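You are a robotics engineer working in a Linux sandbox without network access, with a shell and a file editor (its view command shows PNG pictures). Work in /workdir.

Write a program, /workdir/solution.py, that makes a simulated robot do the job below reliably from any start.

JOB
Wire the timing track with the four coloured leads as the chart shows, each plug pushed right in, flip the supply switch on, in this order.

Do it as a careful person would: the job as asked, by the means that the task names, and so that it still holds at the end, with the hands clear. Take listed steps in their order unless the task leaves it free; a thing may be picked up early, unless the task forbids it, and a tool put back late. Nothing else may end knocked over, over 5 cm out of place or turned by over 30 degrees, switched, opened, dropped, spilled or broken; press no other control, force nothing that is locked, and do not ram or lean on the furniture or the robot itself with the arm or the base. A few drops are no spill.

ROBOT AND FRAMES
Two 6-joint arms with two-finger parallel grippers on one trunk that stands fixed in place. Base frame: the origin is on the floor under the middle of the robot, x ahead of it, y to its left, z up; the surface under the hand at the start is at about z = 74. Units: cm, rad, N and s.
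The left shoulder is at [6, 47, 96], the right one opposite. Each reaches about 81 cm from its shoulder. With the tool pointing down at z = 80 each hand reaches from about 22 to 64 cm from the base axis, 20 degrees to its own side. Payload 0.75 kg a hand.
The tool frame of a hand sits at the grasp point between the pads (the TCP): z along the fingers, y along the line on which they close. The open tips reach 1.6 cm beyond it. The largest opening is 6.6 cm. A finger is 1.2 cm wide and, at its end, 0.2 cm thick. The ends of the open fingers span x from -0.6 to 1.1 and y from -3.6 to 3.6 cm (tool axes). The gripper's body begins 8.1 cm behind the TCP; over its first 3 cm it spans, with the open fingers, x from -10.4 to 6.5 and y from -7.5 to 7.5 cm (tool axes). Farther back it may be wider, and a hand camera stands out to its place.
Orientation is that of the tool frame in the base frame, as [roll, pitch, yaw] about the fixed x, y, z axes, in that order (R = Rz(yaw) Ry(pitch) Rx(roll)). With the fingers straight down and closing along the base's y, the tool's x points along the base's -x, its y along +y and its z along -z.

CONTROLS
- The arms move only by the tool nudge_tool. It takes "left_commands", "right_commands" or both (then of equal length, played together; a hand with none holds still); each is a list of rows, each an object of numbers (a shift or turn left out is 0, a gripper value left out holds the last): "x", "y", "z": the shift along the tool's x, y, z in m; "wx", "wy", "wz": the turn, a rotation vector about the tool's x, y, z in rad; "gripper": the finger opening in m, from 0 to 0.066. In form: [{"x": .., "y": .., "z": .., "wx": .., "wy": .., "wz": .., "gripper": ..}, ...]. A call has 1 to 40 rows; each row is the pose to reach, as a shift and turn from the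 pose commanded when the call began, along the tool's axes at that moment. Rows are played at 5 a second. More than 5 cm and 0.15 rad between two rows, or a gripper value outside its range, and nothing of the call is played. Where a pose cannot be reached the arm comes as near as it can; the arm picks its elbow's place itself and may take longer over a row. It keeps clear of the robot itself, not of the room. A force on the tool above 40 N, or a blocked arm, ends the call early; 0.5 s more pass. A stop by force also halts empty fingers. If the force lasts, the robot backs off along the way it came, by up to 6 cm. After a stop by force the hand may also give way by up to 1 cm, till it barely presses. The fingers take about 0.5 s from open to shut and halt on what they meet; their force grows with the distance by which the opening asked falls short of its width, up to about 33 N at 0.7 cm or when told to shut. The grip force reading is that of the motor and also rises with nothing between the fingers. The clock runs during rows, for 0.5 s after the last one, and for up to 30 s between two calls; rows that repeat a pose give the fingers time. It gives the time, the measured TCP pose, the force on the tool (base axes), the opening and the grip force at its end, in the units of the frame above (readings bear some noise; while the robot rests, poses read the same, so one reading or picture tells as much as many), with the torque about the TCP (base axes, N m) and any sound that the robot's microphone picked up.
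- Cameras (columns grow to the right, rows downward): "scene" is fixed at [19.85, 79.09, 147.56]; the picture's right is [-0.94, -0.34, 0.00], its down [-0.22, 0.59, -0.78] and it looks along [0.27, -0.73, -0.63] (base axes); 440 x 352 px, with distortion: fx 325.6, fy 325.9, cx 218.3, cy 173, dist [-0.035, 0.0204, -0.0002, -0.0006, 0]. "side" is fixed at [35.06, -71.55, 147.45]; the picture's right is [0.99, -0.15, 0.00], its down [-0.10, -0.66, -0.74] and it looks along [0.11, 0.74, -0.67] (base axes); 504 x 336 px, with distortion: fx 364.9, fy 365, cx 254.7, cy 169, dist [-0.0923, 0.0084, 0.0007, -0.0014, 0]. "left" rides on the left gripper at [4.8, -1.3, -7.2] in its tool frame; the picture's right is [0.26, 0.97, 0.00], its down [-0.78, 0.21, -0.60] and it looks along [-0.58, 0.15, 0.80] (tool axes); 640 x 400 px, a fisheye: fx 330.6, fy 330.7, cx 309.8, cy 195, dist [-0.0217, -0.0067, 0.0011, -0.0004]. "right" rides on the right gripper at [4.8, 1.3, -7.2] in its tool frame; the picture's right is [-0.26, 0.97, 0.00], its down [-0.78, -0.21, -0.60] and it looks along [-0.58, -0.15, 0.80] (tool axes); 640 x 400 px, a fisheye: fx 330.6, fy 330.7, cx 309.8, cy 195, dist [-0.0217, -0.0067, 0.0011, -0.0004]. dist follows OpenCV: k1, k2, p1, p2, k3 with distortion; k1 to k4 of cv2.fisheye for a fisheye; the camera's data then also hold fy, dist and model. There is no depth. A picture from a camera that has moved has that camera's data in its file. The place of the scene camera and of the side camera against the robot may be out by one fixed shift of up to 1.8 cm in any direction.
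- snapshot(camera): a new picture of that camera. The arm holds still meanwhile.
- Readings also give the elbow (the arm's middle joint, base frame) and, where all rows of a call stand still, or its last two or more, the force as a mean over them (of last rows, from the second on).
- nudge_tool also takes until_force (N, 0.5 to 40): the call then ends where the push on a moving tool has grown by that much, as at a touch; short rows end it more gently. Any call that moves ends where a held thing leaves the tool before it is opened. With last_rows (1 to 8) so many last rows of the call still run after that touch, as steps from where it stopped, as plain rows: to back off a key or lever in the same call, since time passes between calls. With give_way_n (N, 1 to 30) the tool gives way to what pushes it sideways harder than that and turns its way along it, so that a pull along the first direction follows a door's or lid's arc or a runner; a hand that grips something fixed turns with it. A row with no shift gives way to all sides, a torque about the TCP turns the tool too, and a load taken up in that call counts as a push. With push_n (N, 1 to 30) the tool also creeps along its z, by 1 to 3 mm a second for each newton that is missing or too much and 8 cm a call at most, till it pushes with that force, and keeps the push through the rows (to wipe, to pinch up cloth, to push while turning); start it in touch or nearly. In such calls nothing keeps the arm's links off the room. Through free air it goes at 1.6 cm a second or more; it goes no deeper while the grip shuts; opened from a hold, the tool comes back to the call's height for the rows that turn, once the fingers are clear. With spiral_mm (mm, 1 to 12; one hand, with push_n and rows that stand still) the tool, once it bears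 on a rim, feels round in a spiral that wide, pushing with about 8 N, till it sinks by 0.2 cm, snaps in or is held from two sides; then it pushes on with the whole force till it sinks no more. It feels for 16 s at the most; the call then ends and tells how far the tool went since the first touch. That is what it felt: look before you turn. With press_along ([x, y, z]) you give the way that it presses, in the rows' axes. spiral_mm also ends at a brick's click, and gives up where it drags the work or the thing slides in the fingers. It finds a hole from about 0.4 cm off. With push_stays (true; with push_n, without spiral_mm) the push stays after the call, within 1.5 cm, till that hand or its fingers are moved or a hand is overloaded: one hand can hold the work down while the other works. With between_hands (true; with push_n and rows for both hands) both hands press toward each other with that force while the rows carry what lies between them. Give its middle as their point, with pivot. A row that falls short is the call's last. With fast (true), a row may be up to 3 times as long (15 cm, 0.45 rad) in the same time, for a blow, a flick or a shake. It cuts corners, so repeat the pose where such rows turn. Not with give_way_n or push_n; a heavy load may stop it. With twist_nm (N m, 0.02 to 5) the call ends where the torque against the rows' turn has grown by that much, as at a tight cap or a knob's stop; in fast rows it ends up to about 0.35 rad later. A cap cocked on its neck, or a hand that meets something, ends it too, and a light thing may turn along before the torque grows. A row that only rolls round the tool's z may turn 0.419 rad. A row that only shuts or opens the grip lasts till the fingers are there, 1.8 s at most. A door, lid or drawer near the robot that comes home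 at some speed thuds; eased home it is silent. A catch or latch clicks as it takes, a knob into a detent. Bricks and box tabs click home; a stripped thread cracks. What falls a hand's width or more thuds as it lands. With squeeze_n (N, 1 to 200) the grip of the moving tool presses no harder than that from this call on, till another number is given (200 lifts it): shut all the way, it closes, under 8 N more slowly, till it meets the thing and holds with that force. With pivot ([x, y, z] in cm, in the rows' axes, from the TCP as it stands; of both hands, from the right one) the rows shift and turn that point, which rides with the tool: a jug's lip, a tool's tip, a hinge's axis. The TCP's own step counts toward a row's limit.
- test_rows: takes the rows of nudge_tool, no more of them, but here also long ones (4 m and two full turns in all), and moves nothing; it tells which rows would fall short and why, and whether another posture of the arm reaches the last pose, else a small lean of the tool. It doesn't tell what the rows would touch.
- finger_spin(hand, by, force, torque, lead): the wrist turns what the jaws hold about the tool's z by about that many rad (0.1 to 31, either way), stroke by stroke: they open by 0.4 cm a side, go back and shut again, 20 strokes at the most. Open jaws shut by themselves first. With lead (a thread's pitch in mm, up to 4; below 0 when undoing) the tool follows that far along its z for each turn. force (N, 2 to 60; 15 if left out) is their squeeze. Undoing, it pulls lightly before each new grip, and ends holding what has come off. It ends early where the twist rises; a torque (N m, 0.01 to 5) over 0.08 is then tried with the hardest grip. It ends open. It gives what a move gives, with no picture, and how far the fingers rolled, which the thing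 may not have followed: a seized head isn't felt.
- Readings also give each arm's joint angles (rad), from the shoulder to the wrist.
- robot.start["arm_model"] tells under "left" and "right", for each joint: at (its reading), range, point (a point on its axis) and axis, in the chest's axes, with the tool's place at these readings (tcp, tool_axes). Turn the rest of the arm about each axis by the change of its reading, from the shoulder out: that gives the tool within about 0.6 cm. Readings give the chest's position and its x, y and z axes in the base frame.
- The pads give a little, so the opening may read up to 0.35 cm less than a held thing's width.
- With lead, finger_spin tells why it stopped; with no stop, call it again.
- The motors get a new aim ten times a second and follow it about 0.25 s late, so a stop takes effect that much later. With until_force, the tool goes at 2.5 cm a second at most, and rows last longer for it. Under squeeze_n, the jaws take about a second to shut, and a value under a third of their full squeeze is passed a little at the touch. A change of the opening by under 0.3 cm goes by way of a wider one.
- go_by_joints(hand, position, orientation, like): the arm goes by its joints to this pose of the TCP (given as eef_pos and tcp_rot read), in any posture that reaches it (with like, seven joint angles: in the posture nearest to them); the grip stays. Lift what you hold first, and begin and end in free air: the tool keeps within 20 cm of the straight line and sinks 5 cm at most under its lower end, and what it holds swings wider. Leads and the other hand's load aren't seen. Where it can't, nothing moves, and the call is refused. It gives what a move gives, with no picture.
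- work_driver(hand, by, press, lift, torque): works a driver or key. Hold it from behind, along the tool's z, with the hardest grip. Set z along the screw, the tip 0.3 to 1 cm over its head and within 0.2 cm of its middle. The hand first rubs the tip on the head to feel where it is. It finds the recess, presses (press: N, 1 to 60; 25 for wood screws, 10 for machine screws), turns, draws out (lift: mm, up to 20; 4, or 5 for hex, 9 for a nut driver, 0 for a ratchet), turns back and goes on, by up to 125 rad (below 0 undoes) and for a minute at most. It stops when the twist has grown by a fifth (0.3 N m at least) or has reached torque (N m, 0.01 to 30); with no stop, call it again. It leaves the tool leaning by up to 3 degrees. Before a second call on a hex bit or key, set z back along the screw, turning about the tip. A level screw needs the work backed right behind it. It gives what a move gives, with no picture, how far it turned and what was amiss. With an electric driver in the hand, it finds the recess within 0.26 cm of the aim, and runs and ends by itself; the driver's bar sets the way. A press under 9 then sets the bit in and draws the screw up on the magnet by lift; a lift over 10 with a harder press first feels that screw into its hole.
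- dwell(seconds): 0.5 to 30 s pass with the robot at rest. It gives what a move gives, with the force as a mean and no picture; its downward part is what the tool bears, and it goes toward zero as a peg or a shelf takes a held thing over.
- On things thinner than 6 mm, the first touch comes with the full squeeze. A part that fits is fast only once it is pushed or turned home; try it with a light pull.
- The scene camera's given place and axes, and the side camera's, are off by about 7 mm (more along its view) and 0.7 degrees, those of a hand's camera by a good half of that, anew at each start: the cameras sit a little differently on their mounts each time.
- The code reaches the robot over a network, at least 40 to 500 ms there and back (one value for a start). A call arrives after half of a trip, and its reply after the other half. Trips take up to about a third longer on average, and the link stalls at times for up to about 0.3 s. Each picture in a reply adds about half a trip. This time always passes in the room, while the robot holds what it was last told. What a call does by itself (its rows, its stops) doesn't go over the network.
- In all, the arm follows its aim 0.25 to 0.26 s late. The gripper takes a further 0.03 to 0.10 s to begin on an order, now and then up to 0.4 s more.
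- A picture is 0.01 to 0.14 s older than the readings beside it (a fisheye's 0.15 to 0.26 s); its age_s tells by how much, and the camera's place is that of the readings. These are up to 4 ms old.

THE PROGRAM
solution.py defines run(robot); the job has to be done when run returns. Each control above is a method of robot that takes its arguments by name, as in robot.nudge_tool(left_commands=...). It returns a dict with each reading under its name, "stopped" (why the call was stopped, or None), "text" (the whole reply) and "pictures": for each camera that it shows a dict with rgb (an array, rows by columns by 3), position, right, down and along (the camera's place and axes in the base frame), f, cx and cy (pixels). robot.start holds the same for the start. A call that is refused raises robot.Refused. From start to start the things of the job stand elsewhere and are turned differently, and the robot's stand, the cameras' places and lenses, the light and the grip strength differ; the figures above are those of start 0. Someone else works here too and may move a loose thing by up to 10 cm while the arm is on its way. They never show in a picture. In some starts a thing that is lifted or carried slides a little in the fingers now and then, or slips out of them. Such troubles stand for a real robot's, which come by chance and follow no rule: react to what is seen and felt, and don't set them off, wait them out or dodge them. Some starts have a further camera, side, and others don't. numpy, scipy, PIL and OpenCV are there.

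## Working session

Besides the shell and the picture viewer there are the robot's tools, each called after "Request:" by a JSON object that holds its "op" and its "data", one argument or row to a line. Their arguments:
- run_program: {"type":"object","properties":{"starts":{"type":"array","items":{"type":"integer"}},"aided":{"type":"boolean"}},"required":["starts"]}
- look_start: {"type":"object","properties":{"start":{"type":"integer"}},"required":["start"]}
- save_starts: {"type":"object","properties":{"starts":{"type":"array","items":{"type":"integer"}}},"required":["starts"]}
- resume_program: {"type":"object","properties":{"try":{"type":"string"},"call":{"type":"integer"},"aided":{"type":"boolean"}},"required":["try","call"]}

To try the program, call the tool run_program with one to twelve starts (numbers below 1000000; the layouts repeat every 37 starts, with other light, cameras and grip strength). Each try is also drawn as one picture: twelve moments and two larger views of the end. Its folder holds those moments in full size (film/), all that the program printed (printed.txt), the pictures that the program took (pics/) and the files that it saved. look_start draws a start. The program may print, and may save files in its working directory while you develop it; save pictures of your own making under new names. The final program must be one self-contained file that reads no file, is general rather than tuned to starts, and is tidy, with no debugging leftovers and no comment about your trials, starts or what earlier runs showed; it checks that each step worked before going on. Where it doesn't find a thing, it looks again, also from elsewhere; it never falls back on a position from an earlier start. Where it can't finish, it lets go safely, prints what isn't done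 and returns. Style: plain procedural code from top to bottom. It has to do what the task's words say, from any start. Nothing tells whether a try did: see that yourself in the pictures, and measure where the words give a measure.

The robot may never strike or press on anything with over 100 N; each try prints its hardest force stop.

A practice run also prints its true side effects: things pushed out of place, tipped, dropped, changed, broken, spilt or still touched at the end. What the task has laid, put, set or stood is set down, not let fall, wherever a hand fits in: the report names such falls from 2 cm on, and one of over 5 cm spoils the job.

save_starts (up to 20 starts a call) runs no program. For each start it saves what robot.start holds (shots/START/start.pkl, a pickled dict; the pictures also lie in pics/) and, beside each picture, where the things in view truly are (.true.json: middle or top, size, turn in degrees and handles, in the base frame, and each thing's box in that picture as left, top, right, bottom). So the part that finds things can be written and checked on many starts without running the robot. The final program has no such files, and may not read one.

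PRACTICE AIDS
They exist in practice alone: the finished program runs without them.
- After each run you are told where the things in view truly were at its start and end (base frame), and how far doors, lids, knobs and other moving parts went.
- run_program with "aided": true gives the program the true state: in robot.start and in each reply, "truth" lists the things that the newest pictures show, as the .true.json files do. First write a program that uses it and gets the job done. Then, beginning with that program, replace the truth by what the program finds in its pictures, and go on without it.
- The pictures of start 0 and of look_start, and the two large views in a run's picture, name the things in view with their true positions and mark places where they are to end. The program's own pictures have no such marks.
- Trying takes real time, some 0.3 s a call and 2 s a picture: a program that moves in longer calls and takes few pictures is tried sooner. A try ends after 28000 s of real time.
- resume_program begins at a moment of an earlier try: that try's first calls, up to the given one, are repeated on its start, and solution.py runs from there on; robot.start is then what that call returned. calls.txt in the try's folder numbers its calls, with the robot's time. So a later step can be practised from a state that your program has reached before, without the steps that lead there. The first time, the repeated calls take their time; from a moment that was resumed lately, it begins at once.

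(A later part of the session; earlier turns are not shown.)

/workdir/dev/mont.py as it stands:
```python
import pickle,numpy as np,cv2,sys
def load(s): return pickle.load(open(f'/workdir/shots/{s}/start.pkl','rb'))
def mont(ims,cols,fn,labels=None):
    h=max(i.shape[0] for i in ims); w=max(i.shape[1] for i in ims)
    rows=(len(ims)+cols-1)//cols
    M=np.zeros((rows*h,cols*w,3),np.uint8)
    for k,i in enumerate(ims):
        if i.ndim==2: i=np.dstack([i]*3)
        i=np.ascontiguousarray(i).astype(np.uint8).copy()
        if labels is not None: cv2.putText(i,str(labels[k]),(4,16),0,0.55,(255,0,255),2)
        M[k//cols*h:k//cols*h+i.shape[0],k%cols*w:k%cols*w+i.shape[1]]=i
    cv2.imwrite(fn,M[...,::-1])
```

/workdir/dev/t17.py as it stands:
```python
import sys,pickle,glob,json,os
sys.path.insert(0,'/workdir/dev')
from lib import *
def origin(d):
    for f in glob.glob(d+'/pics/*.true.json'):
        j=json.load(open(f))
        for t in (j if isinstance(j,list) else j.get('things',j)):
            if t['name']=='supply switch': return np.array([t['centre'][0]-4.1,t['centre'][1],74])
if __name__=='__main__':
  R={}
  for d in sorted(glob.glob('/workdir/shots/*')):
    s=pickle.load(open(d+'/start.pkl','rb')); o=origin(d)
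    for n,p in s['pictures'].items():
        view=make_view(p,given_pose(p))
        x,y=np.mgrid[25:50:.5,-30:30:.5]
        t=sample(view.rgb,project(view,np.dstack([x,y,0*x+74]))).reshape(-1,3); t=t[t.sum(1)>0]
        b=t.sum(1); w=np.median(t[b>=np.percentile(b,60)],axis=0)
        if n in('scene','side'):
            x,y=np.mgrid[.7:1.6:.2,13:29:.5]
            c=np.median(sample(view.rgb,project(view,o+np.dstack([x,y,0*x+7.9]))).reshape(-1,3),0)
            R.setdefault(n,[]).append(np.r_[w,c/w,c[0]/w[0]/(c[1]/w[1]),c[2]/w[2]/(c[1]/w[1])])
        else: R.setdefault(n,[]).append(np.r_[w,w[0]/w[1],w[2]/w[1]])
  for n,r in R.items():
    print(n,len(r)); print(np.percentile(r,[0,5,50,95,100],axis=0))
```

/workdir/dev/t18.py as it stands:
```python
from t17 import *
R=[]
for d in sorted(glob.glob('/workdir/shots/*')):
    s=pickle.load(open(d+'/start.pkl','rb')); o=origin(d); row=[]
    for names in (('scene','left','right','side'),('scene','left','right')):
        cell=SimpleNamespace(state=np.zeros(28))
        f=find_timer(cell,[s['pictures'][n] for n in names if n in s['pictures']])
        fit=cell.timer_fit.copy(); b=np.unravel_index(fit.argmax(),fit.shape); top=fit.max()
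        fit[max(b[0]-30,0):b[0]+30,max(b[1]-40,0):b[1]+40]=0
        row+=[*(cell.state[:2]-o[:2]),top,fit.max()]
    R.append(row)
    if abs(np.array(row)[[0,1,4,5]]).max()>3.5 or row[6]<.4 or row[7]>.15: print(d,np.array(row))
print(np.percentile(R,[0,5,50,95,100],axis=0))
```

```bash
cd /workdir
rm -rf /tmp/sv
```

```text
(no output)
```

Request:
{"op": "run_program", "data": {
  "starts": [264,278,279,280,281,282,283,284,285,287,291,293]
}}

```text
start 264: the program ran to its end; ended at 492 s after 331 calls; force stops 0; side effects: none; picture: runs/039_start264/film.png
truly, at the start (base frame, cm): yellow lead middle [21.9, -5.8, 74.2]; yellow plug middle [24.1, 18.9, 74.6], turned -15.0 degrees; yellow plug middle [21.2, -30.7, 74.6], turned -7.0 degrees; black lead middle [27.5, 6.3, 74.2]; black plug middle [27.4, 31.0, 74.6], turned 0.0 degrees; black plug middle [25.9, -18.3, 74.6], turned -12.0 degrees; red lead middle [36.1, -1.8, 74.2]; red plug middle [36.2, 23.4, 74.6], turned 0.0 degrees; red plug middle [35.9, -27.1, 74.6], turned 0.0 degrees; green lead middle [42.7, 2.0, 74.2]; green plug middle [42.0, 27.2, 74.6], turned 2.0 degrees; green plug middle [43.5, -23.3, 74.6], turned 2.0 degrees; supply switch middle [54.1, -13.0, 81.5], turned to -12.0 degrees (shut -12.0, open 12.0)
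truly, at the end (base frame, cm): yellow lead middle [36.9, 16.7, 75.8]; yellow plug middle [50.1, 26.5, 78.0], turned -90.0 degrees; yellow plug middle [48.7, 5.6, 78.0], turned 88.0 degrees; black lead middle [35.7, -6.3, 76.0]; black plug middle [48.5, 0.8, 78.0], turned -92.0 degrees; black plug middle [48.5, -13.0, 78.1], turned 87.0 degrees; red lead middle [41.2, -8.9, 75.8]; red plug middle [48.7, 10.4, 78.0], turned -90.0 degrees; red plug middle [50.2, -27.5, 78.0], turned 90.0 degrees; green lead middle [37.1, 26.9, 75.8]; green plug middle [50.1, 38.0, 78.0], turned -90.0 degrees; green plug middle [48.7, 15.2, 78.0], turned 89.0 degrees; supply switch middle [53.9, -13.0, 81.5], turned to 12.0 degrees (shut -12.0, open 12.0); playmat middle [53.5, -43.3, 76.0], its own corners [[46.8, -34.4, 74.5], [45.1, -51.7, 74.5], [57.9, -49.3, 74.5], [58.8, -34.4, 74.5]], 27% lying open; mat tray middle [53.5, -43.5, 75.7], turned -90.0 degrees
truly, parts that move: supply switch turns from -12 (shut) to 12 (open) degrees: -12 at the start, -12 to 12 on the way, 12 at the end
Stopped, as the supply's lamp doesn't light. Not done: switch the supply on.

start 278: the program ran to its end; ended at 481 s after 342 calls; force stops 0; side effects: none; picture: runs/039_start278/film.png
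truly, at the start (base frame, cm): yellow lead middle [27.7, 1.8, 74.2]; yellow plug middle [26.3, 27.0, 74.6], turned 3.0 degrees; yellow plug middle [29.1, -23.4, 74.6], turned 3.0 degrees; black lead middle [37.8, 16.7, 74.2]; black plug middle [40.0, 41.7, 74.6], turned -5.0 degrees; black plug middle [35.7, -8.2, 74.6], turned -5.0 degrees; red lead middle [48.7, 2.7, 74.2]; red plug middle [55.9, 26.5, 74.6], turned -34.0 degrees; red plug middle [47.8, -22.4, 74.6], turned -1.0 degrees; green lead middle [49.2, 14.1, 74.3]; green plug middle [45.3, 38.5, 74.6], turned -6.0 degrees; green plug middle [52.1, -10.3, 74.6], turned -9.0 degrees; supply switch middle [59.1, -8.0, 81.5], turned to -12.0 degrees (shut -12.0, open 12.0)
truly, at the end (base frame, cm): yellow lead middle [42.0, 22.0, 75.8]; yellow plug middle [55.2, 31.5, 78.0], turned -90.0 degrees; yellow plug middle [53.7, 10.7, 78.0], turned 89.0 degrees; black lead middle [40.7, -1.0, 76.0]; black plug middle [53.4, 5.9, 78.1], turned -95.0 degrees; black plug middle [53.5, -8.0, 78.0], turned 89.0 degrees; red lead middle [46.3, -3.8, 75.6]; red plug middle [53.7, 15.4, 78.0], turned -94.0 degrees; red plug middle [55.2, -22.5, 78.0], turned 90.0 degrees; green lead middle [42.4, 30.4, 75.7]; green plug middle [55.2, 43.0, 78.0], turned -89.0 degrees; green plug middle [53.7, 20.2, 78.0], turned 90.0 degrees; supply switch middle [59.0, -8.0, 81.5], turned to 12.0 degrees (shut -12.0, open 12.0); playmat middle [58.5, -38.3, 76.0], its own corners [[51.8, -29.4, 74.5], [50.2, -46.7, 74.5], [62.9, -44.3, 74.5], [63.9, -29.4, 74.5]], 27% lying open; mat tray middle [58.5, -38.5, 75.7], turned -90.0 degrees
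truly, parts that move: supply switch turns from -12 (shut) to 12 (open) degrees: -12 at the start, -12 to 12 on the way, 12 at the end

start 279: the program ran to its end; ended at 772 s after 493 calls; force stops 0; side effects: none; picture: runs/039_start279/film.png
truly, at the start (base frame, cm): yellow lead middle [27.2, -1.1, 74.2]; yellow plug middle [23.9, 24.0, 74.6], turned 7.0 degrees; yellow plug middle [30.4, -26.1, 74.6], turned 7.0 degrees; black lead middle [41.1, -1.5, 74.3]; black plug middle [43.5, 23.3, 74.7], turned -10.0 degrees; black plug middle [38.2, -26.4, 74.6], turned -7.0 degrees; red lead middle [44.9, 9.6, 74.2]; red plug middle [43.5, 34.5, 74.6], turned 2.0 degrees; red plug middle [45.3, -15.4, 74.6], turned -2.0 degrees; green lead middle [42.8, 15.3, 74.8]; green plug middle [49.0, 39.3, 74.6], turned -19.0 degrees; green plug middle [39.3, -9.4, 74.6], turned -10.0 degrees; supply switch middle [54.1, -13.0, 81.5], turned to -12.0 degrees (shut -12.0, open 12.0)
truly, at the end (base frame, cm): yellow lead middle [36.9, 16.8, 75.8]; yellow plug middle [50.2, 26.5, 78.0], turned -90.0 degrees; yellow plug middle [48.7, 5.6, 78.0], turned 89.0 degrees; black lead middle [35.8, -6.2, 75.9]; black plug middle [48.5, 0.9, 78.0], turned -93.0 degrees; black plug middle [48.5, -13.1, 78.1], turned 88.0 degrees; red lead middle [43.4, -7.0, 76.5]; red plug middle [48.7, 10.3, 78.0], turned -88.0 degrees; red plug middle [50.2, -27.4, 78.0], turned 89.0 degrees; green lead middle [37.1, 26.9, 75.7]; green plug middle [50.2, 38.0, 78.0], turned -89.0 degrees; green plug middle [48.7, 15.2, 78.0], turned 90.0 degrees; supply switch middle [53.9, -13.0, 81.5], turned to 12.0 degrees (shut -12.0, open 12.0); playmat middle [53.5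, -43.3, 76.0], its own corners [[46.8, -34.4, 74.5], [45.1, -51.7, 74.5], [57.9, -49.3, 74.5], [58.8, -34.4, 74.5]], 27% lying open; mat tray middle [53.5, -43.5, 75.7], turned -90.0 degrees
truly, parts that move: supply switch turns from -12 (shut) to 12 (open) degrees: -12 at the start, -12 to 12 on the way, 12 at the end

start 280: the program ran to its end; ended at 535 s after 360 calls; force stops 0; side effects: none; picture: runs/039_start280/film.png
truly, at the start (base frame, cm): yellow lead middle [33.7, -5.6, 74.3]; yellow plug middle [29.3, 18.7, 74.7], turned 11.0 degrees; yellow plug middle [35.4, -30.5, 74.6], turned 4.0 degrees; black lead middle [30.0, 2.3, 74.2]; black plug middle [33.6, 26.9, 74.6], turned -7.0 degrees; black plug middle [26.8, -22.4, 74.6], turned -8.0 degrees; red lead middle [51.2, 1.9, 74.3]; red plug middle [50.8, 26.8, 74.6], turned 10.0 degrees; red plug middle [50.5, -23.0, 74.6], turned 8.0 degrees; green lead middle [49.8, -0.3, 74.2]; green plug middle [45.5, 24.2, 74.6], turned 9.0 degrees; green plug middle [55.1, -24.8, 74.6], turned 6.0 degrees; supply switch middle [59.1, -13.0, 81.5], turned to -12.0 degrees (shut -12.0, open 12.0)
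truly, at the end (base frame, cm): yellow lead middle [42.0, 16.8, 75.8]; yellow plug middle [55.2, 26.5, 78.0], turned -90.0 degrees; yellow plug middle [53.7, 5.6, 78.0], turned 89.0 degrees; black lead middle [40.6, -6.4, 76.0]; black plug middle [53.5, 0.8, 78.0], turned -92.0 degrees; black plug middle [53.4, -13.0, 78.0], turned 89.0 degrees; red lead middle [46.0, -9.1, 75.8]; red plug middle [53.7, 10.4, 78.0], turned -89.0 degrees; red plug middle [55.1, -27.5, 78.0], turned 90.0 degrees; green lead middle [42.1, 26.9, 75.7]; green plug middle [55.2, 38.0, 78.0], turned -90.0 degrees; green plug middle [53.6, 15.2, 78.0], turned 89.0 degrees; supply switch middle [58.9, -13.0, 81.5], turned to 12.0 degrees (shut -12.0, open 12.0); playmat middle [58.5, -43.3, 76.0], its own corners [[51.8, -34.4, 74.5], [50.1, -51.7, 74.5], [62.9, -49.3, 74.5], [63.8, -34.4, 74.5]], 27% lying open; mat tray middle [58.5, -43.5, 75.7], turned -90.0 degrees
truly, parts that move: supply switch turns from -12 (shut) to 12 (open) degrees: -12 at the start, -12 to 12 on the way, 12 at the end
Stopped, as the supply's lamp doesn't light. Not done: switch the supply on.

start 281: the program ran to its end; ended at 772 s after 512 calls; force stops 0; side effects: none; picture: runs/039_start281/film.png
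truly, at the start (base frame, cm): yellow lead middle [22.4, -1.9, 74.3]; yellow plug middle [21.9, 23.3, 74.6], turned 1.0 degrees; yellow plug middle [23.2, -27.1, 74.6], turned 2.0 degrees; black lead middle [26.6, -9.7, 74.2]; black plug middle [32.0, 14.8, 74.6], turned -12.0 degrees; black plug middle [21.2, -34.1, 74.6], turned -12.0 degrees; red lead middle [34.5, 3.7, 74.3]; red plug middle [35.9, 28.9, 74.6], turned -3.0 degrees; red plug middle [33.2, -21.5, 74.6], turned -3.0 degrees; green lead middle [35.1, -8.3, 74.2]; green plug middle [39.8, 16.6, 74.6], turned -11.0 degrees; green plug middle [30.4, -33.1, 74.6], turned -11.0 degrees; supply switch middle [54.1, -18.0, 81.5], turned to -12.0 degrees (shut -12.0, open 12.0); playmat middle [53.5, -48.3, 76.0], its own corners [[46.8, -39.4, 74.5], [45.2, -56.7, 74.5], [57.9, -54.3, 74.5], [58.9, -39.4, 74.5]], 27% lying open; mat tray middle [53.5, -48.5, 75.7], turned -90.0 degrees
truly, at the end (base frame, cm): yellow lead middle [44.1, 6.1, 77.7]; yellow plug middle [50.1, 21.5, 78.0], turned -89.0 degrees; yellow plug middle [48.7, 0.7, 78.0], turned -97.0 degrees; black lead middle [43.3, -8.4, 76.2]; black plug middle [48.5, -4.1, 78.0], turned 87.0 degrees; black plug middle [48.4, -18.0, 77.9], turned -87.0 degrees; red lead middle [41.3, -13.9, 75.5]; red plug middle [48.7, 5.4, 78.0], turned 85.0 degrees; red plug middle [50.3, -32.5, 78.0], turned 90.0 degrees; green lead middle [37.1, 21.6, 75.7]; green plug middle [50.1, 33.0, 78.0], turned -89.0 degrees; green plug middle [48.7, 10.2, 78.0], turned 91.0 degrees; supply switch middle [54.0, -18.0, 81.5], turned to 12.0 degrees (shut -12.0, open 12.0); playmat middle [53.5, -48.3, 76.0], its own corners [[46.8, -39.4, 74.5], [45.2, -56.7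, 74.5], [57.9, -54.3, 74.5], [58.9, -39.4, 74.5]], 27% lying open; mat tray middle [53.5, -48.5, 75.7], turned -90.0 degrees
truly, parts that move: supply switch turns from -12 (shut) to 12 (open) degrees: -12 at the start, -12 to 12 on the way, 12 at the end

start 282: the program ran to its end; ended at 643 s after 416 calls; force stops 0; side effects: none; picture: runs/039_start282/film.png
truly, at the start (base frame, cm): yellow lead middle [27.0, -18.1, 74.4]; yellow plug middle [24.7, 6.5, 74.6], turned 7.0 degrees; yellow plug middle [30.5, -42.7, 74.6], turned 9.0 degrees; black lead middle [26.2, -5.5, 74.3]; black plug middle [27.0, 19.3, 74.6], turned 1.0 degrees; black plug middle [26.3, -30.2, 74.6], turned 11.0 degrees; red lead middle [46.3, -2.8, 74.2]; red plug middle [48.5, 22.4, 74.6], turned -5.0 degrees; red plug middle [44.0, -27.9, 74.6], turned -5.0 degrees; green lead middle [40.4, -11.7, 74.2]; green plug middle [37.2, 13.3, 74.6], turned 7.0 degrees; green plug middle [43.6, -36.8, 74.6], turned 7.0 degrees; supply switch middle [54.1, -23.0, 81.5], turned to -12.0 degrees (shut -12.0, open 12.0); playmat middle [53.5, -53.3, 76.0], its own corners [[46.8, -44.4, 74.5], [45.1, -61.7, 74.5], [57.9, -59.3, 74.5], [58.8, -44.4, 74.5]], 27% lying open; mat tray middle [53.5, -53.5, 75.7], turned -90.0 degrees
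truly, at the end (base frame, cm): yellow lead middle [37.0, 5.8, 75.8]; yellow plug middle [50.2, 16.5, 78.0], turned -89.0 degrees; yellow plug middle [48.7, -4.4, 78.0], turned 91.0 degrees; black lead middle [35.7, -17.0, 76.1]; black plug middle [48.5, -9.2, 78.0], turned 93.0 degrees; black plug middle [48.5, -23.0, 78.0], turned -93.0 degrees; red lead middle [41.1, -19.0, 75.7]; red plug middle [48.7, 0.4, 78.0], turned -82.0 degrees; red plug middle [50.2, -37.5, 78.0], turned 90.0 degrees; green lead middle [37.3, 17.0, 75.8]; green plug middle [50.2, 28.0, 78.0], turned -90.0 degrees; green plug middle [48.7, 5.2, 78.0], turned 89.0 degrees; supply switch middle [53.9, -23.0, 81.5], turned to 12.0 degrees (shut -12.0, open 12.0); playmat middle [53.5, -53.3, 76.0], its own corners [[46.8, -44.4, 74.5], [45.1, -61.7, 74.5], [57.9, -59.3, 74.5], [58.8, -44.4, 74.5]], 27% lying open; mat tray middle [53.5, -53.5, 75.7], turned -90.0 degrees
truly, parts that move: supply switch turns from -12 (shut) to 12 (open) degrees: -12 at the start, -12 to 12 on the way, 12 at the end

start 283: the program ran to its end; ended at 815 s after 437 calls; force stops 0; side effects: none; picture: runs/039_start283/film.png
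truly, at the start (base frame, cm): yellow lead middle [33.0, -4.6, 74.2]; yellow plug middle [31.3, 20.6, 74.6], turned 4.0 degrees; yellow plug middle [34.7, -29.8, 74.6], turned 4.0 degrees; black lead middle [38.6, 12.9, 74.2]; black plug middle [36.2, 37.8, 74.6], turned 5.0 degrees; black plug middle [41.0, -12.0, 74.6], turned 5.0 degrees; red lead middle [47.9, -2.9, 74.3]; red plug middle [48.3, 22.3, 74.6], turned -2.0 degrees; red plug middle [47.9, -28.0, 74.6], turned 0.0 degrees; green lead middle [50.2, 6.8, 74.2]; green plug middle [55.3, 31.5, 74.6], turned -11.0 degrees; green plug middle [45.2, -17.9, 74.6], turned -11.0 degrees; supply switch middle [59.1, -13.0, 81.5], turned to -12.0 degrees (shut -12.0, open 12.0)
truly, at the end (base frame, cm): yellow lead middle [41.9, 16.7, 75.8]; yellow plug middle [53.7, 5.6, 78.0], turned 90.0 degrees; black lead middle [40.7, -6.0, 75.8]; black plug middle [53.5, 0.9, 78.0], turned -92.0 degrees; black plug middle [53.5, -13.0, 78.0], turned 88.0 degrees; red lead middle [46.1, -8.7, 75.7]; red plug middle [53.7, 10.4, 78.0], turned -90.0 degrees; red plug middle [55.2, -27.5, 78.0], turned 90.0 degrees; green lead middle [42.3, 26.4, 75.8]; green plug middle [55.2, 38.0, 78.0], turned -89.0 degrees; green plug middle [53.7, 15.2, 78.0], turned 90.0 degrees; supply switch middle [58.9, -13.0, 81.5], turned to 12.0 degrees (shut -12.0, open 12.0); playmat middle [58.5, -43.3, 76.0], its own corners [[51.8, -34.4, 74.5], [50.1, -51.7, 74.5], [62.9, -49.3, 74.5], [63.8, -34.4, 74.5]], 27% lying open; mat tray middle [58.5, -43.5, 75.7], turned -90.0 degrees
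truly, parts that move: supply switch turns from -12 (shut) to 12 (open) degrees: -12 at the start, -12 to 12 on the way, 12 at the end

start 284: the program ran to its end; ended at 607 s after 373 calls; force stops 0; side effects: none; picture: runs/039_start284/film.png
truly, at the start (base frame, cm): yellow lead middle [32.0, -4.3, 74.2]; yellow plug middle [29.4, 20.7, 74.6], turned 4.0 degrees; yellow plug middle [33.2, -29.2, 74.6], turned -5.0 degrees; black lead middle [33.6, -0.9, 74.3]; black plug middle [36.0, 23.9, 74.6], turned -4.0 degrees; black plug middle [28.9, -25.2, 74.6], turned -7.0 degrees; red lead middle [51.1, -4.2, 74.2]; red plug middle [50.6, 21.0, 74.6], turned 1.0 degrees; red plug middle [51.5, -29.4, 74.6], turned 1.0 degrees; green lead middle [52.8, 14.4, 74.2]; green plug middle [53.0, 39.7, 74.6], turned -1.0 degrees; green plug middle [53.5, -10.8, 74.6], turned 3.0 degrees; supply switch middle [59.1, -13.0, 81.5], turned to -12.0 degrees (shut -12.0, open 12.0); playmat middle [58.5, -43.3, 76.0], its own corners [[51.8, -34.4, 74.5], [50.1, -51.7, 74.5], [62.9, -49.3, 74.5], [63.8, -34.4, 74.5]], 27% lying open; mat tray middle [58.5, -43.5, 75.7], turned -90.0 degrees
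truly, at the end (base frame, cm): yellow lead middle [41.9, 16.8, 75.8]; yellow plug middle [55.1, 26.5, 78.0], turned -90.0 degrees; yellow plug middle [53.7, 5.6, 78.0], turned 89.0 degrees; black lead middle [40.8, -5.0, 76.0]; black plug middle [53.5, 0.9, 78.0], turned -93.0 degrees; black plug middle [53.5, -13.0, 78.0], turned 87.0 degrees; red lead middle [46.2, -8.8, 75.7]; red plug middle [53.7, 10.4, 78.0], turned -90.0 degrees; red plug middle [55.2, -27.5, 78.0], turned 90.0 degrees; green lead middle [42.1, 27.0, 75.7]; green plug middle [55.2, 38.0, 78.0], turned -90.0 degrees; green plug middle [53.7, 15.2, 78.0], turned 90.0 degrees; supply switch middle [58.9, -13.0, 81.5], turned to 12.0 degrees (shut -12.0, open 12.0); playmat middle [58.5, -43.3, 76.0], its own corners [[51.8, -34.4, 74.5], [50.1, -51.7, 74.5], [62.9, -49.3, 74.5], [63.8, -34.4, 74.5]], 27% lying open; mat tray middle [58.5, -43.5, 75.7], turned -90.0 degrees
truly, parts that move: supply switch turns from -12 (shut) to 12 (open) degrees: -12 at the start, -12 to 12 on the way, 12 at the end

start 285: the program ran to its end; ended at 782 s after 419 calls; force stops 0; side effects: none; picture: runs/039_start285/film.png
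truly, at the start (base frame, cm): yellow lead middle [30.2, 10.1, 74.2]; yellow plug middle [30.3, 35.3, 74.6], turned 0.0 degrees; yellow plug middle [30.1, -15.2, 74.6], turned 0.0 degrees; black lead middle [41.8, 1.0, 74.2]; black plug middle [41.9, 26.1, 74.6], turned 0.0 degrees; black plug middle [41.6, -24.0, 74.6], turned 0.0 degrees; red lead middle [47.9, 4.4, 74.2]; red plug middle [49.3, 27.6, 74.6], turned -33.0 degrees; red plug middle [48.5, -19.6, 74.6], turned -15.0 degrees; green lead middle [52.5, 20.5, 74.3]; green plug middle [55.7, 45.3, 74.6], turned -10.0 degrees; green plug middle [46.3, -3.4, 74.6], turned -20.0 degrees; supply switch middle [59.1, -8.0, 81.5], turned to -12.0 degrees (shut -12.0, open 12.0)
truly, at the end (base frame, cm): yellow lead middle [42.4, 23.8, 75.9]; yellow plug middle [55.2, 31.5, 78.0], turned -90.0 degrees; yellow plug middle [53.7, 10.6, 78.0], turned 88.0 degrees; black lead middle [40.7, -1.3, 76.0]; black plug middle [53.5, 5.9, 78.1], turned -95.0 degrees; black plug middle [53.5, -8.0, 78.0], turned 88.0 degrees; red lead middle [46.2, -3.9, 75.8]; red plug middle [53.7, 15.4, 78.0], turned -91.0 degrees; red plug middle [55.2, -22.5, 78.0], turned 90.0 degrees; green lead middle [42.4, 29.9, 75.9]; green plug middle [55.2, 43.0, 78.0], turned -89.0 degrees; green plug middle [53.7, 20.2, 78.0], turned 90.0 degrees; supply switch middle [58.9, -8.0, 81.5], turned to 12.0 degrees (shut -12.0, open 12.0); playmat middle [58.5, -38.3, 76.0], its own corners [[51.8, -29.4, 74.5], [50.1, -46.7, 74.5], [62.9, -44.3, 74.5], [63.8, -29.4, 74.5]], 27% lying open; mat tray middle [58.5, -38.5, 75.7], turned -90.0 degrees
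truly, parts that move: supply switch turns from -12 (shut) to 12 (open) degrees: -12 at the start, -12 to 12 on the way, 12 at the end

start 287: the program ran to its end; ended at 735 s after 390 calls; force stops 0; side effects: none; picture: runs/039_start287/film.png
truly, at the start (base frame, cm): yellow lead middle [32.3, -6.3, 74.2]; yellow plug middle [26.1, 18.2, 74.6], turned 14.0 degrees; yellow plug middle [38.4, -30.8, 74.6], turned 14.0 degrees; black lead middle [38.8, 14.8, 74.3]; black plug middle [36.8, 39.7, 74.6], turned 5.0 degrees; black plug middle [40.9, -10.2, 74.6], turned 4.0 degrees; red lead middle [30.9, -3.8, 74.3]; red plug middle [35.6, 21.1, 74.6], turned -10.0 degrees; red plug middle [26.0, -28.6, 74.6], turned -9.0 degrees; green lead middle [42.6, 5.1, 74.2]; green plug middle [45.8, 30.1, 74.6], turned -7.0 degrees; green plug middle [39.5, -20.0, 74.6], turned -7.0 degrees; supply switch middle [54.1, -13.0, 81.5], turned to -12.0 degrees (shut -12.0, open 12.0)
truly, at the end (base frame, cm): yellow lead middle [38.0, 13.8, 75.8]; yellow plug middle [48.7, 5.6, 78.0], turned 90.0 degrees; black lead middle [36.1, -3.9, 75.8]; black plug middle [48.5, 0.9, 78.0], turned -91.0 degrees; black plug middle [48.5, -13.0, 78.0], turned 91.0 degrees; red lead middle [41.4, -9.4, 76.8]; red plug middle [48.7, 10.4, 78.0], turned -89.0 degrees; red plug middle [50.2, -27.5, 78.0], turned 91.0 degrees; green lead middle [37.9, 26.8, 75.7]; green plug middle [50.2, 38.0, 78.0], turned -90.0 degrees; green plug middle [48.7, 15.2, 78.0], turned 91.0 degrees; supply switch middle [53.9, -13.0, 81.5], turned to 12.0 degrees (shut -12.0, open 12.0); playmat middle [53.5, -43.3, 76.0], its own corners [[46.8, -34.4, 74.5], [45.1,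 -51.7, 74.5], [57.9, -49.3, 74.5], [58.8, -34.4, 74.5]], 27% lying open; mat tray middle [53.5, -43.5, 75.7], turned -90.0 degrees
truly, parts that move: supply switch turns from -12 (shut) to 12 (open) degrees: -12 at the start, -12 to 12 on the way, 12 at the end

start 291: the program ran to its end; ended at 720 s after 517 calls; force stops 1, the hardest at 40 N; side effects: none; picture: runs/039_start291/film.png
truly, at the start (base frame, cm): yellow lead middle [22.5, -6.1, 74.2]; yellow plug middle [22.7, 19.2, 74.6], turned -1.0 degrees; yellow plug middle [22.2, -31.3, 74.6], turned -1.0 degrees; black lead middle [32.7, 12.3, 74.2]; black plug middle [30.8, 37.2, 74.6], turned 6.0 degrees; black plug middle [30.6, -12.4, 74.6], turned -15.0 degrees; red lead middle [35.8, -6.3, 74.2]; red plug middle [34.3, 18.9, 74.6], turned 3.0 degrees; red plug middle [36.9, -31.6, 74.6], turned 3.0 degrees; green lead middle [43.7, 6.2, 74.2]; green plug middle [39.6, 31.1, 74.6], turned 9.0 degrees; green plug middle [47.7, -18.7, 74.6], turned 9.0 degrees; supply switch middle [54.1, -13.0, 81.5], turned to -12.0 degrees (shut -12.0, open 12.0)
truly, at the end (base frame, cm): yellow lead middle [36.9, 17.0, 75.8]; yellow plug middle [50.2, 26.5, 78.0], turned -90.0 degrees; yellow plug middle [48.7, 5.6, 78.0], turned 89.0 degrees; black lead middle [35.6, -6.3, 75.9]; black plug middle [48.5, 0.9, 78.0], turned -92.0 degrees; black plug middle [48.4, -13.0, 78.0], turned 89.0 degrees; red lead middle [41.2, -9.3, 75.5]; red plug middle [48.7, 10.4, 78.0], turned 81.0 degrees; red plug middle [50.2, -27.5, 78.0], turned 90.0 degrees; green lead middle [37.2, 26.2, 75.8]; green plug middle [50.2, 38.0, 78.0], turned -90.0 degrees; green plug middle [48.7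, 15.2, 78.0], turned 90.0 degrees; supply switch middle [53.9, -13.0, 81.5], turned to 12.0 degrees (shut -12.0, open 12.0); playmat middle [53.5, -43.3, 76.0], its own corners [[46.8, -34.4, 74.5], [45.1, -51.7, 74.5], [57.9, -49.3, 74.5], [58.8, -34.4, 74.5]], 27% lying open; mat tray middle [53.5, -43.5, 75.7], turned -90.0 degrees
truly, parts that move: supply switch turns from -12 (shut) to 12 (open) degrees: -12 at the start, -12 to 12 on the way, 12 at the end
Stopped, as the supply's lamp doesn't light. Not done: switch the supply on.

start 293: the program ran to its end; ended at 676 s after 423 calls; force stops 0; side effects: none; picture: runs/039_start293/film.png
truly, at the start (base frame, cm): yellow lead middle [22.9, -1.5, 74.2]; yellow plug middle [21.9, 23.8, 74.6], turned 2.0 degrees; yellow plug middle [24.0, -26.7, 74.6], turned 2.0 degrees; black lead middle [25.6, 9.3, 74.2]; black plug middle [23.6, 34.2, 74.6], turned 4.0 degrees; black plug middle [27.5, -15.6, 74.6], turned 4.0 degrees; red lead middle [44.4, -2.5, 74.2]; red plug middle [44.7, 22.7, 74.6], turned -1.0 degrees; red plug middle [44.2, -27.8, 74.6], turned -1.0 degrees; green lead middle [47.8, 11.6, 74.2]; green plug middle [48.4, 36.9, 74.6], turned -2.0 degrees; green plug middle [47.1, -13.6, 74.6], turned -2.0 degrees; supply switch middle [54.1, -13.0, 81.5], turned to -12.0 degrees (shut -12.0, open 12.0)
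truly, at the end (base frame, cm): yellow lead middle [37.4, 18.7, 75.9]; yellow plug middle [50.2, 26.5, 78.0], turned -90.0 degrees; yellow plug middle [48.7, 5.6, 78.0], turned 90.0 degrees; black lead middle [35.7, -6.2, 76.0]; black plug middle [48.5, 0.9, 78.0], turned -93.0 degrees; black plug middle [48.5, -13.0, 78.0], turned 88.0 degrees; red lead middle [41.2, -8.8, 75.7]; red plug middle [48.7, 10.4, 78.0], turned -91.0 degrees; red plug middle [50.2, -27.5, 78.0], turned 90.0 degrees; green lead middle [37.4, 24.9, 75.9]; green plug middle [50.2, 38.0, 78.0], turned -89.0 degrees; green plug middle [48.7, 15.2, 78.0], turned 90.0 degrees; supply switch middle [53.9, -13.0, 81.5], turned to 12.0 degrees (shut -12.0, open 12.0); playmat middle [53.5, -43.3, 76.0], its own corners [[46.8, -34.4, 74.5], [45.1, -51.7, 74.5], [57.9, -49.3, 74.5], [58.8, -34.4, 74.5]], 27% lying open; mat tray middle [53.5, -43.5, 75.7], turned -90.0 degrees
truly, parts that move: supply switch turns from -12 (shut) to 12 (open) degrees: -12 at the start, -12 to 12 on the way, 12 at the end
```

```bash
cd /workdir; cat src/h_switch.py; dev/ss 039
```

```text
# ---------------------------------------------------------------- the switch

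ROCKER = np.array([3.55, 0.0, 8.0])  # where the fingertips are when they have pressed its "on" end down
LAMP = np.array([3.9, -3.0, 7.0])


def lamp_is_lit(cell, hand):
    travel(cell, hand, tool_pose(ROCKER + [-4.5, 0, 4.5], 0.1, 0.45), WIDE)
    view = look_at_boxes(cell, hand)
    x, y = np.mgrid[-1.2:1.2:25j, -0.9:0.9:19j]
    patch = sample(view.rgb, project(view, LAMP + np.dstack([x, y, 0 * x]))).reshape(-1, 3)
    red, green, blue = (patch / np.median(patch, axis=0)).T
    say('lamp', np.sum((red > 1.25 * blue) & (green > 1.15)))  #D
    return np.sum((red > 1.25 * blue) & (green > 1.15)) > 8


def switch_on(cell):
    """Presses the rocker with the shut fingers, a little deeper each time, until it clicks and the lamp is lit."""
    hand = cell.hands[1]
    make_room(cell, hand)
    for deepest in (0.7, 1.0, 1.3, None):
        if lamp_is_lit(cell, hand):
            return
        if deepest is None:
            raise GiveUp("the supply's lamp doesn't light")
        move(cell, hand, tool_pose(ROCKER + [0, 0, 2.2], 0.1, 0.5), opening=0)
        with suppress(GiveUp):
            for depth in np.arange(-0.3, deepest, 0.3):
                if "click" in move(cell, hand, tool_pose(ROCKER - [0, 0, depth], 0.1, 0.5), stride=0.3, free=False):
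                    break
        shift(cell, hand, [0, 0, 3], free=False)


def run(robot):
    cell = set_up(robot)
    try:
        get_bearings(cell)
        wire(cell)
        switch_on(cell)
    except GiveUp as reason:
        missing = [f"plug the {colour_for(socket)} lead into {socket}" for socket in SOCKETS if socket not in cell.seated]
        print(f"Stopped, as {reason}. Not done: {', '.join(missing + ['switch the supply on'])}.")
    for hand in lower_first(cell):
        with suppress(GiveUp):
            park(cell, hand)
== 039_start264 22:START.l 52:FINISH.r 83:1.l 114:2/pull.l 135:2.l 168:DC OUT.r 202:DC IN.l 233:SPLIT.l 265:3.l 331 END real 600 cpu 37 sim 491.50
== 039_start278 22:FINISH.r 55:START.l 86:2.l 121:1/pull.l 142:1.l 174:DC OUT.r 206:DC IN.l 238:SPLIT.l 271:3/pull.l 295:3.l 342 END real 608 cpu 36 sim 481.10
== 039_start279 22:FINISH.r 54:START.l 86:2/pull.r 107:2/pull.r 129:2.l 164:1/pull.l 186:1.l 217:DC OUT/pull.r 239:DC OUT.r 274:DC IN/pull.l 
    277 SETBACK the lead doesn't lie as it did
 288:SPLIT.l 320:DC IN/pull.r 344:DC IN.l 
    356 SETBACK the left hand is held back
 370:DC IN/pull.l 392:DC IN.l 423:3/pull.l 445:3.l 493 END real 899 cpu 49 sim 771.80
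== 039_start280 22:FINISH.r 52:START.l 83:2.l 117:1/pull.l 139:1.l 170:SPLIT.l 201:3.l 237:DC OUT.r 269:DC IN/pull.l 292:DC IN.l 360 END real 642 cpu 39 sim 534.70
== 039_start281 26:START.l 60:FINISH/pull.r 86:FINISH.r 119:1/pull.l 142:2/pull.r 165:1.l 
    182 RESULT 1 left [-0.34 -0.12 -0.05] [0.63 0.06 -0.11] [1.58 0.01 -0.27] True
 200:2.r 234:DC OUT/pull.r 259:DC OUT/pull.r 284:DC OUT.r 320:DC IN/pull.l 
    328 SETBACK the left fingers don't hold just what they should
 342:SPLIT.l 375:DC IN.l 
    392 RESULT DC IN left [-0.41 -0.1 -0.03] [0.44 -0.16 -0.21] [0.43 -0.21 -0.16] False
 
    399 RESULT DC IN left [-0.46 -0.05 0.] [0.25 -0.05 -0.2] [1.13 -0.28 -0.32] True
 416:3/pull.r 439:3/pull.l 464:3.l 512 END real 913 cpu 58 sim 771.60
== 039_start282 22:FINISH.r 53:2.r 89:1/pull.r 115:START.l 145:SPLIT.l 179:1/pull.r 201:1/pull.l 224:1.l 255:3/pull.l 278:3.r 312:DC OUT.r 343:DC IN/pull.l 366:DC IN.r 416 END real 748 cpu 43 sim 643.20
== 039_start283 22:START/lay.l 45:START.l 79:FINISH.r 114:1/pull.l 137:1/pull.l 158:1.l 190:2/pull.l 211:2.l 241:DC OUT.r 277:DC IN/pull.l 300:DC IN.l 336:SPLIT.l 368:3/pull.l 389:3.l 437 END real 826 cpu 45 sim 814.60
== 039_start284 22:START.l 53:FINISH.r 83:1/pull.l 104:1.l 134:2/pull.l 156:2.l 188:DC OUT.r 220:DC IN/pull.l 242:DC IN.l 272:SPLIT.l 304:3/pull.l 325:3.l 373 END real 686 cpu 41 sim 606.80
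== 039_start285 24:START/pull.l 46:START.l 81:FINISH.r 116:1/pull.l 140:1.l 176:2/pull.l 198:2.l 233:DC OUT.r 272:DC IN.l 309:SPLIT.l 342:3/pull.l 370:3.l 419 END real 786 cpu 39 sim 781.50
== 039_start287 22:START.l 55:DC OUT.r 85:1/pull.l 107:1.l 140:DC IN/pull.l 162:SPLIT.l 197:DC IN/pull.l 219:DC IN.l 252:FINISH.r 283:3.l 316:2/pull.r 340:2.l 390 END real 782 cpu 43 sim 735.00
== 039_start291 24:START.l (40:40N) 59:FINISH.r 94:1.l 129:2/pull.l 156:2/pull.r 181:2/pull.r 207:DC OUT/pull.r 234:2.r 270:DC OUT/pull.r 293:DC OUT.r 327:DC IN/pull.l 355:DC IN.l 389:SPLIT.l 422:3/pull.l 448:3.l 517 END real 862 cpu 49 sim 719.70
== 039_start293 28:START.l 66:FINISH.r 104:1/pull.l 129:1.l 167:2/pull.l 194:2.l 231:DC OUT.r 265:DC IN.l 305:SPLIT.l 340:3/pull.l 368:3.l 423 END real 706 cpu 38 sim 676.00
```

```bash
cd /workdir; ls; ls runs 2>/dev/null | tail -15; cat dev/tr; wc -l src/*.py
```

```text
dev
pics
runs
shots
solution.py
src
start0
view
034_start238
034_start239
034_start240
039_start264
039_start278
039_start279
039_start280
039_start281
039_start282
039_start283
039_start284
039_start285
039_start287
039_start291
039_start293
#!/bin/bash
# tr RUNPREFIX from to [grep]
awk -v a=$2 -v b=$3 '$1+0>=a && $1+0<=b' /workdir/runs/$1/trace.txt | grep -E "${4:-.}" | sed -E 's/ +/ /g; s/\[ /[/g; s/ \]/]/g' | cut -c1-190
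  200 src/a_model.py
  309 src/b_arm.py
  319 src/c_see.py
  150 src/d_plugs.py
  169 src/e_look.py
  337 src/f_work.py
  225 src/g_plan.py
   45 src/h_switch.py
 1754 total
```

```bash
cd /workdir; for r in runs/039_*; do b=$(basename $r); echo -n "$b: "; dev/tr $b 0 999 'lamp|click' | tr '\n' '|' | cut -c1-200; echo; done; tail -32 runs/039_start264/calls.txt | cut -c1-110
```

```text
039_start264: 306 lamp 0|308 mv r 7 tip [3.41 -0. 8.14] yaw 6 err [-0.13 -0.01 -0.16] F [2. 1. 3.] w 0.00 ['heard: click']|311 lamp 0|320 lamp 0|330 lamp 3|

039_start278: 336 lamp 0|338 mv r 8 tip [3.36 -0.11 7.99] yaw 6 err [-0.18 -0.1 -0.31] F [-2. -2. 4.] w 0.00 ['heard: click']|341 lamp 40|

039_start279: 485 lamp 0|489 mv r 4 tip [3.74 0.13 8.03] yaw 5 err [0.18 0.13 0.33] F [1. -0. 6.] w 0.00 ['heard: click']|492 lamp 40|

039_start280: 334 lamp 0|337 mv r 3 tip [3.6 0.14 8.06] yaw 6 err [0.05 0.14 0.06] F [-10. -9. 2.] w 0.01 ['heard: click']|340 lamp 0|349 lamp 1|359 lamp 0|

039_start281: 504 lamp 0|508 mv r 4 tip [3.61 0. 8.07] yaw 6 err [0.06 0.01 0.37] F [0. 1. 6.] w 0.00 ['heard: click']|511 lamp 45|

039_start282: 408 lamp 0|412 mv r 4 tip [3.6 0.14 8.] yaw 6 err [0.04 0.13 0.3] F [-1. -0. 7.] w 0.00 ['heard: click']|415 lamp 41|

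039_start283: 428 lamp 0|433 mv r 5 tip [3.66 0.26 8.1] yaw 6 err [0.1 0.25 0.7] F [-0. 0. 8.] w 0.00 ['heard: click']|436 lamp 34|

039_start284: 366 lamp 0|369 mv r 3 tip [3.55 -0.02 8.15] yaw 6 err [-0. -0.02 0.16] F [1. -1. 6.] w 0.00 ['heard: click']|372 lamp 48|

039_start285: 411 lamp 0|413 mv r 8 tip [3.42 -0.24 8.04] yaw 6 err [-0.12 -0.23 -0.25] F [0. 0. 4.] w 0.00 ['heard: click']|418 lamp 42|

039_start287: 380 lamp 0|386 mv r 4 tip [3.46 -0.07 7.92] yaw 6 err [-0.09 -0.07 0.22] F [-2. -1. 5.] w 0.01 ['heard: click']|389 lamp 38|

039_start291: 490 lamp 0|494 mv r 4 tip [3.52 0.08 7.97] yaw 5 err [-0.02 0.08 0.27] F [-1. -1. 7.] w 0.00 ['heard: click']|497 lamp 0|506 lamp 1|516 lamp 1|

039_start293: 414 lamp 0|419 mv r 4 tip [3.71 0.22 8.04] yaw 5 err [0.15 0.19 0.62] F [2. 3. 10.] w 0.00 ['heard: click']|422 lamp 33|

300 451.5 s nudge_tool
301 453.9 s nudge_tool
302 454.0 s snapshot
303 456.1 s nudge_tool
304 456.2 s snapshot
305 458.1 s nudge_tool
306 458.1 s snapshot
307 459.6 s nudge_tool
308 461.6 s nudge_tool
309 462.8 s nudge_tool
310 464.0 s nudge_tool
311 464.1 s snapshot
312 465.5 s nudge_tool
313 467.5 s nudge_tool
314 468.5 s nudge_tool
315 469.7 s nudge_tool
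316 471.1 s nudge_tool
317 472.7 s nudge_tool
318 473.9 s nudge_tool
319 475.1 s nudge_tool
320 475.2 s snapshot
321 476.7 s nudge_tool
322 478.9 s nudge_tool
323 480.1 s nudge_tool
324 481.3 s nudge_tool
325 482.7 s nudge_tool
326 484.3 s nudge_tool
327 486.1 s nudge_tool
328 487.5 s nudge_tool
329 488.7 s nudge_tool
330 488.8 s snapshot
331 491.5 s nudge_tool
```

```bash
cd /workdir; cat dev/replay.py | head -60; ls runs/039_start264 runs/039_start264/pics | tail -22
```

```text
"""replay.py RUN calls [crop x,y,w,h,k] [raw]: replays a run with the code it ran with, draws those pictures"""
import sys,glob,os,pickle,importlib.util
sys.path.insert(0,'/workdir/dev')
from mont import *
def rundir(a): return sorted(glob.glob('/workdir/runs/*'))[-1] if a=='-' else glob.glob('/workdir/runs/'+a)[0]
class Done(BaseException): pass
class Fake:
    class Refused(Exception): pass
    def __init__(s,L,last): s.L=L; s.start=L[0][2]; s.i=0; s.last=min(last,len(L)-1)
    def __getattr__(s,n):
        def call(**kw):
            s.i+=1
            if s.i>s.last: raise Done()
            if s.L[s.i][0]!=n: print('diverged at',s.i); raise Done()
            if isinstance(s.L[s.i][2],str): raise s.Refused(s.L[s.i][2])
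            return s.L[s.i][2]
        return call
def replay(a,want,code=None):
    d=rundir(a); os.environ['KEEP']='1'
    code=code or os.environ.get("CODE") or d+"/solution.py"
    sp=importlib.util.spec_from_file_location('m',code); m=importlib.util.module_from_spec(sp); sp.loader.exec_module(m)
    class Keep(list):
        def append(s,v):
            if v.number in want and v.pose[2,3]>float(os.environ.get("HIGH",0)): list.append(s,v)
    m.DEV.views=Keep(); os.chdir('/tmp')
    try: m.run(Fake(pickle.load(open(d+'/log.pkl','rb')),max(want)))
    except Done: pass
    return m
def draw(m,v,crop,raw=False):
    x,y,w,h,k=crop
    im=cv2.resize(np.clip(v.rgb*float(os.environ.get('GAIN',1)),0,255).astype(np.uint8),None,fx=k,fy=k,interpolation=cv2.INTER_CUBIC)
    P=lambda p:tuple(np.round((p+.5)*k-.5).astype(int))
    if not raw:
        for mk in v.marks: cv2.circle(im,P(m.project(v,mk.place)),1,(255,0,255),-1)
        for c,p,q in v.fits:
            p=v.pose@p
            for px in m.project(v,m.carry(p,np.r_[m.plug_outline(v,c,p)[0],[[m.PINS[c][0],0,0]]])): cv2.circle(im,P(px),int(k>1),(0,255,255) if q>.5 else (255,128,0),-1)
    return im[::-1,::-1][int(y*k):int((y+h)*k),int(x*k):int((x+w)*k)]
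if __name__=='__main__':
    want=set()
    for t in sys.argv[2].split(','): t=t.split('-'); want|=set(range(int(t[0]),int(t[-1])+1))
    m=replay(sys.argv[1],want); crop=eval(sys.argv[3]) if len(sys.argv)>3 else (0,0,640,400,1)
    S=[draw(m,v,crop,len(sys.argv)>4) for v in m.DEV.views]
    mont(S,max(1,min(len(S),1950//S[0].shape[1])),'/workdir/view/a.png',[v.number for v in m.DEV.views])
333_left.json
333_left.png
335_left.json
335_left.png
337_left.json
337_left.png
339_left.json
339_left.png
341_left.json
341_left.png
345_right.json
345_right.png
347_right.json
347_right.png
349_right.json
349_right.png
354_right.json
354_right.png
363_right.json
363_right.png
374_right.json
374_right.png
```

```bash
cd /workdir; python3 dev/replay.py 039_start264 306,311 0,0,640,400,1.5 raw >/dev/null; cp view/a.png view/l1.png;  python3 dev/replay.py 039_start278 336,341 0,0,640,400,1.5 raw > /dev/null; python3 -c "
import cv2,numpy as np
cv2.imwrite('view/b.png',np.vstack([cv2.imread('view/l1.png'),cv2.imread('view/a.png')]))"
```

```text
(no output)
```

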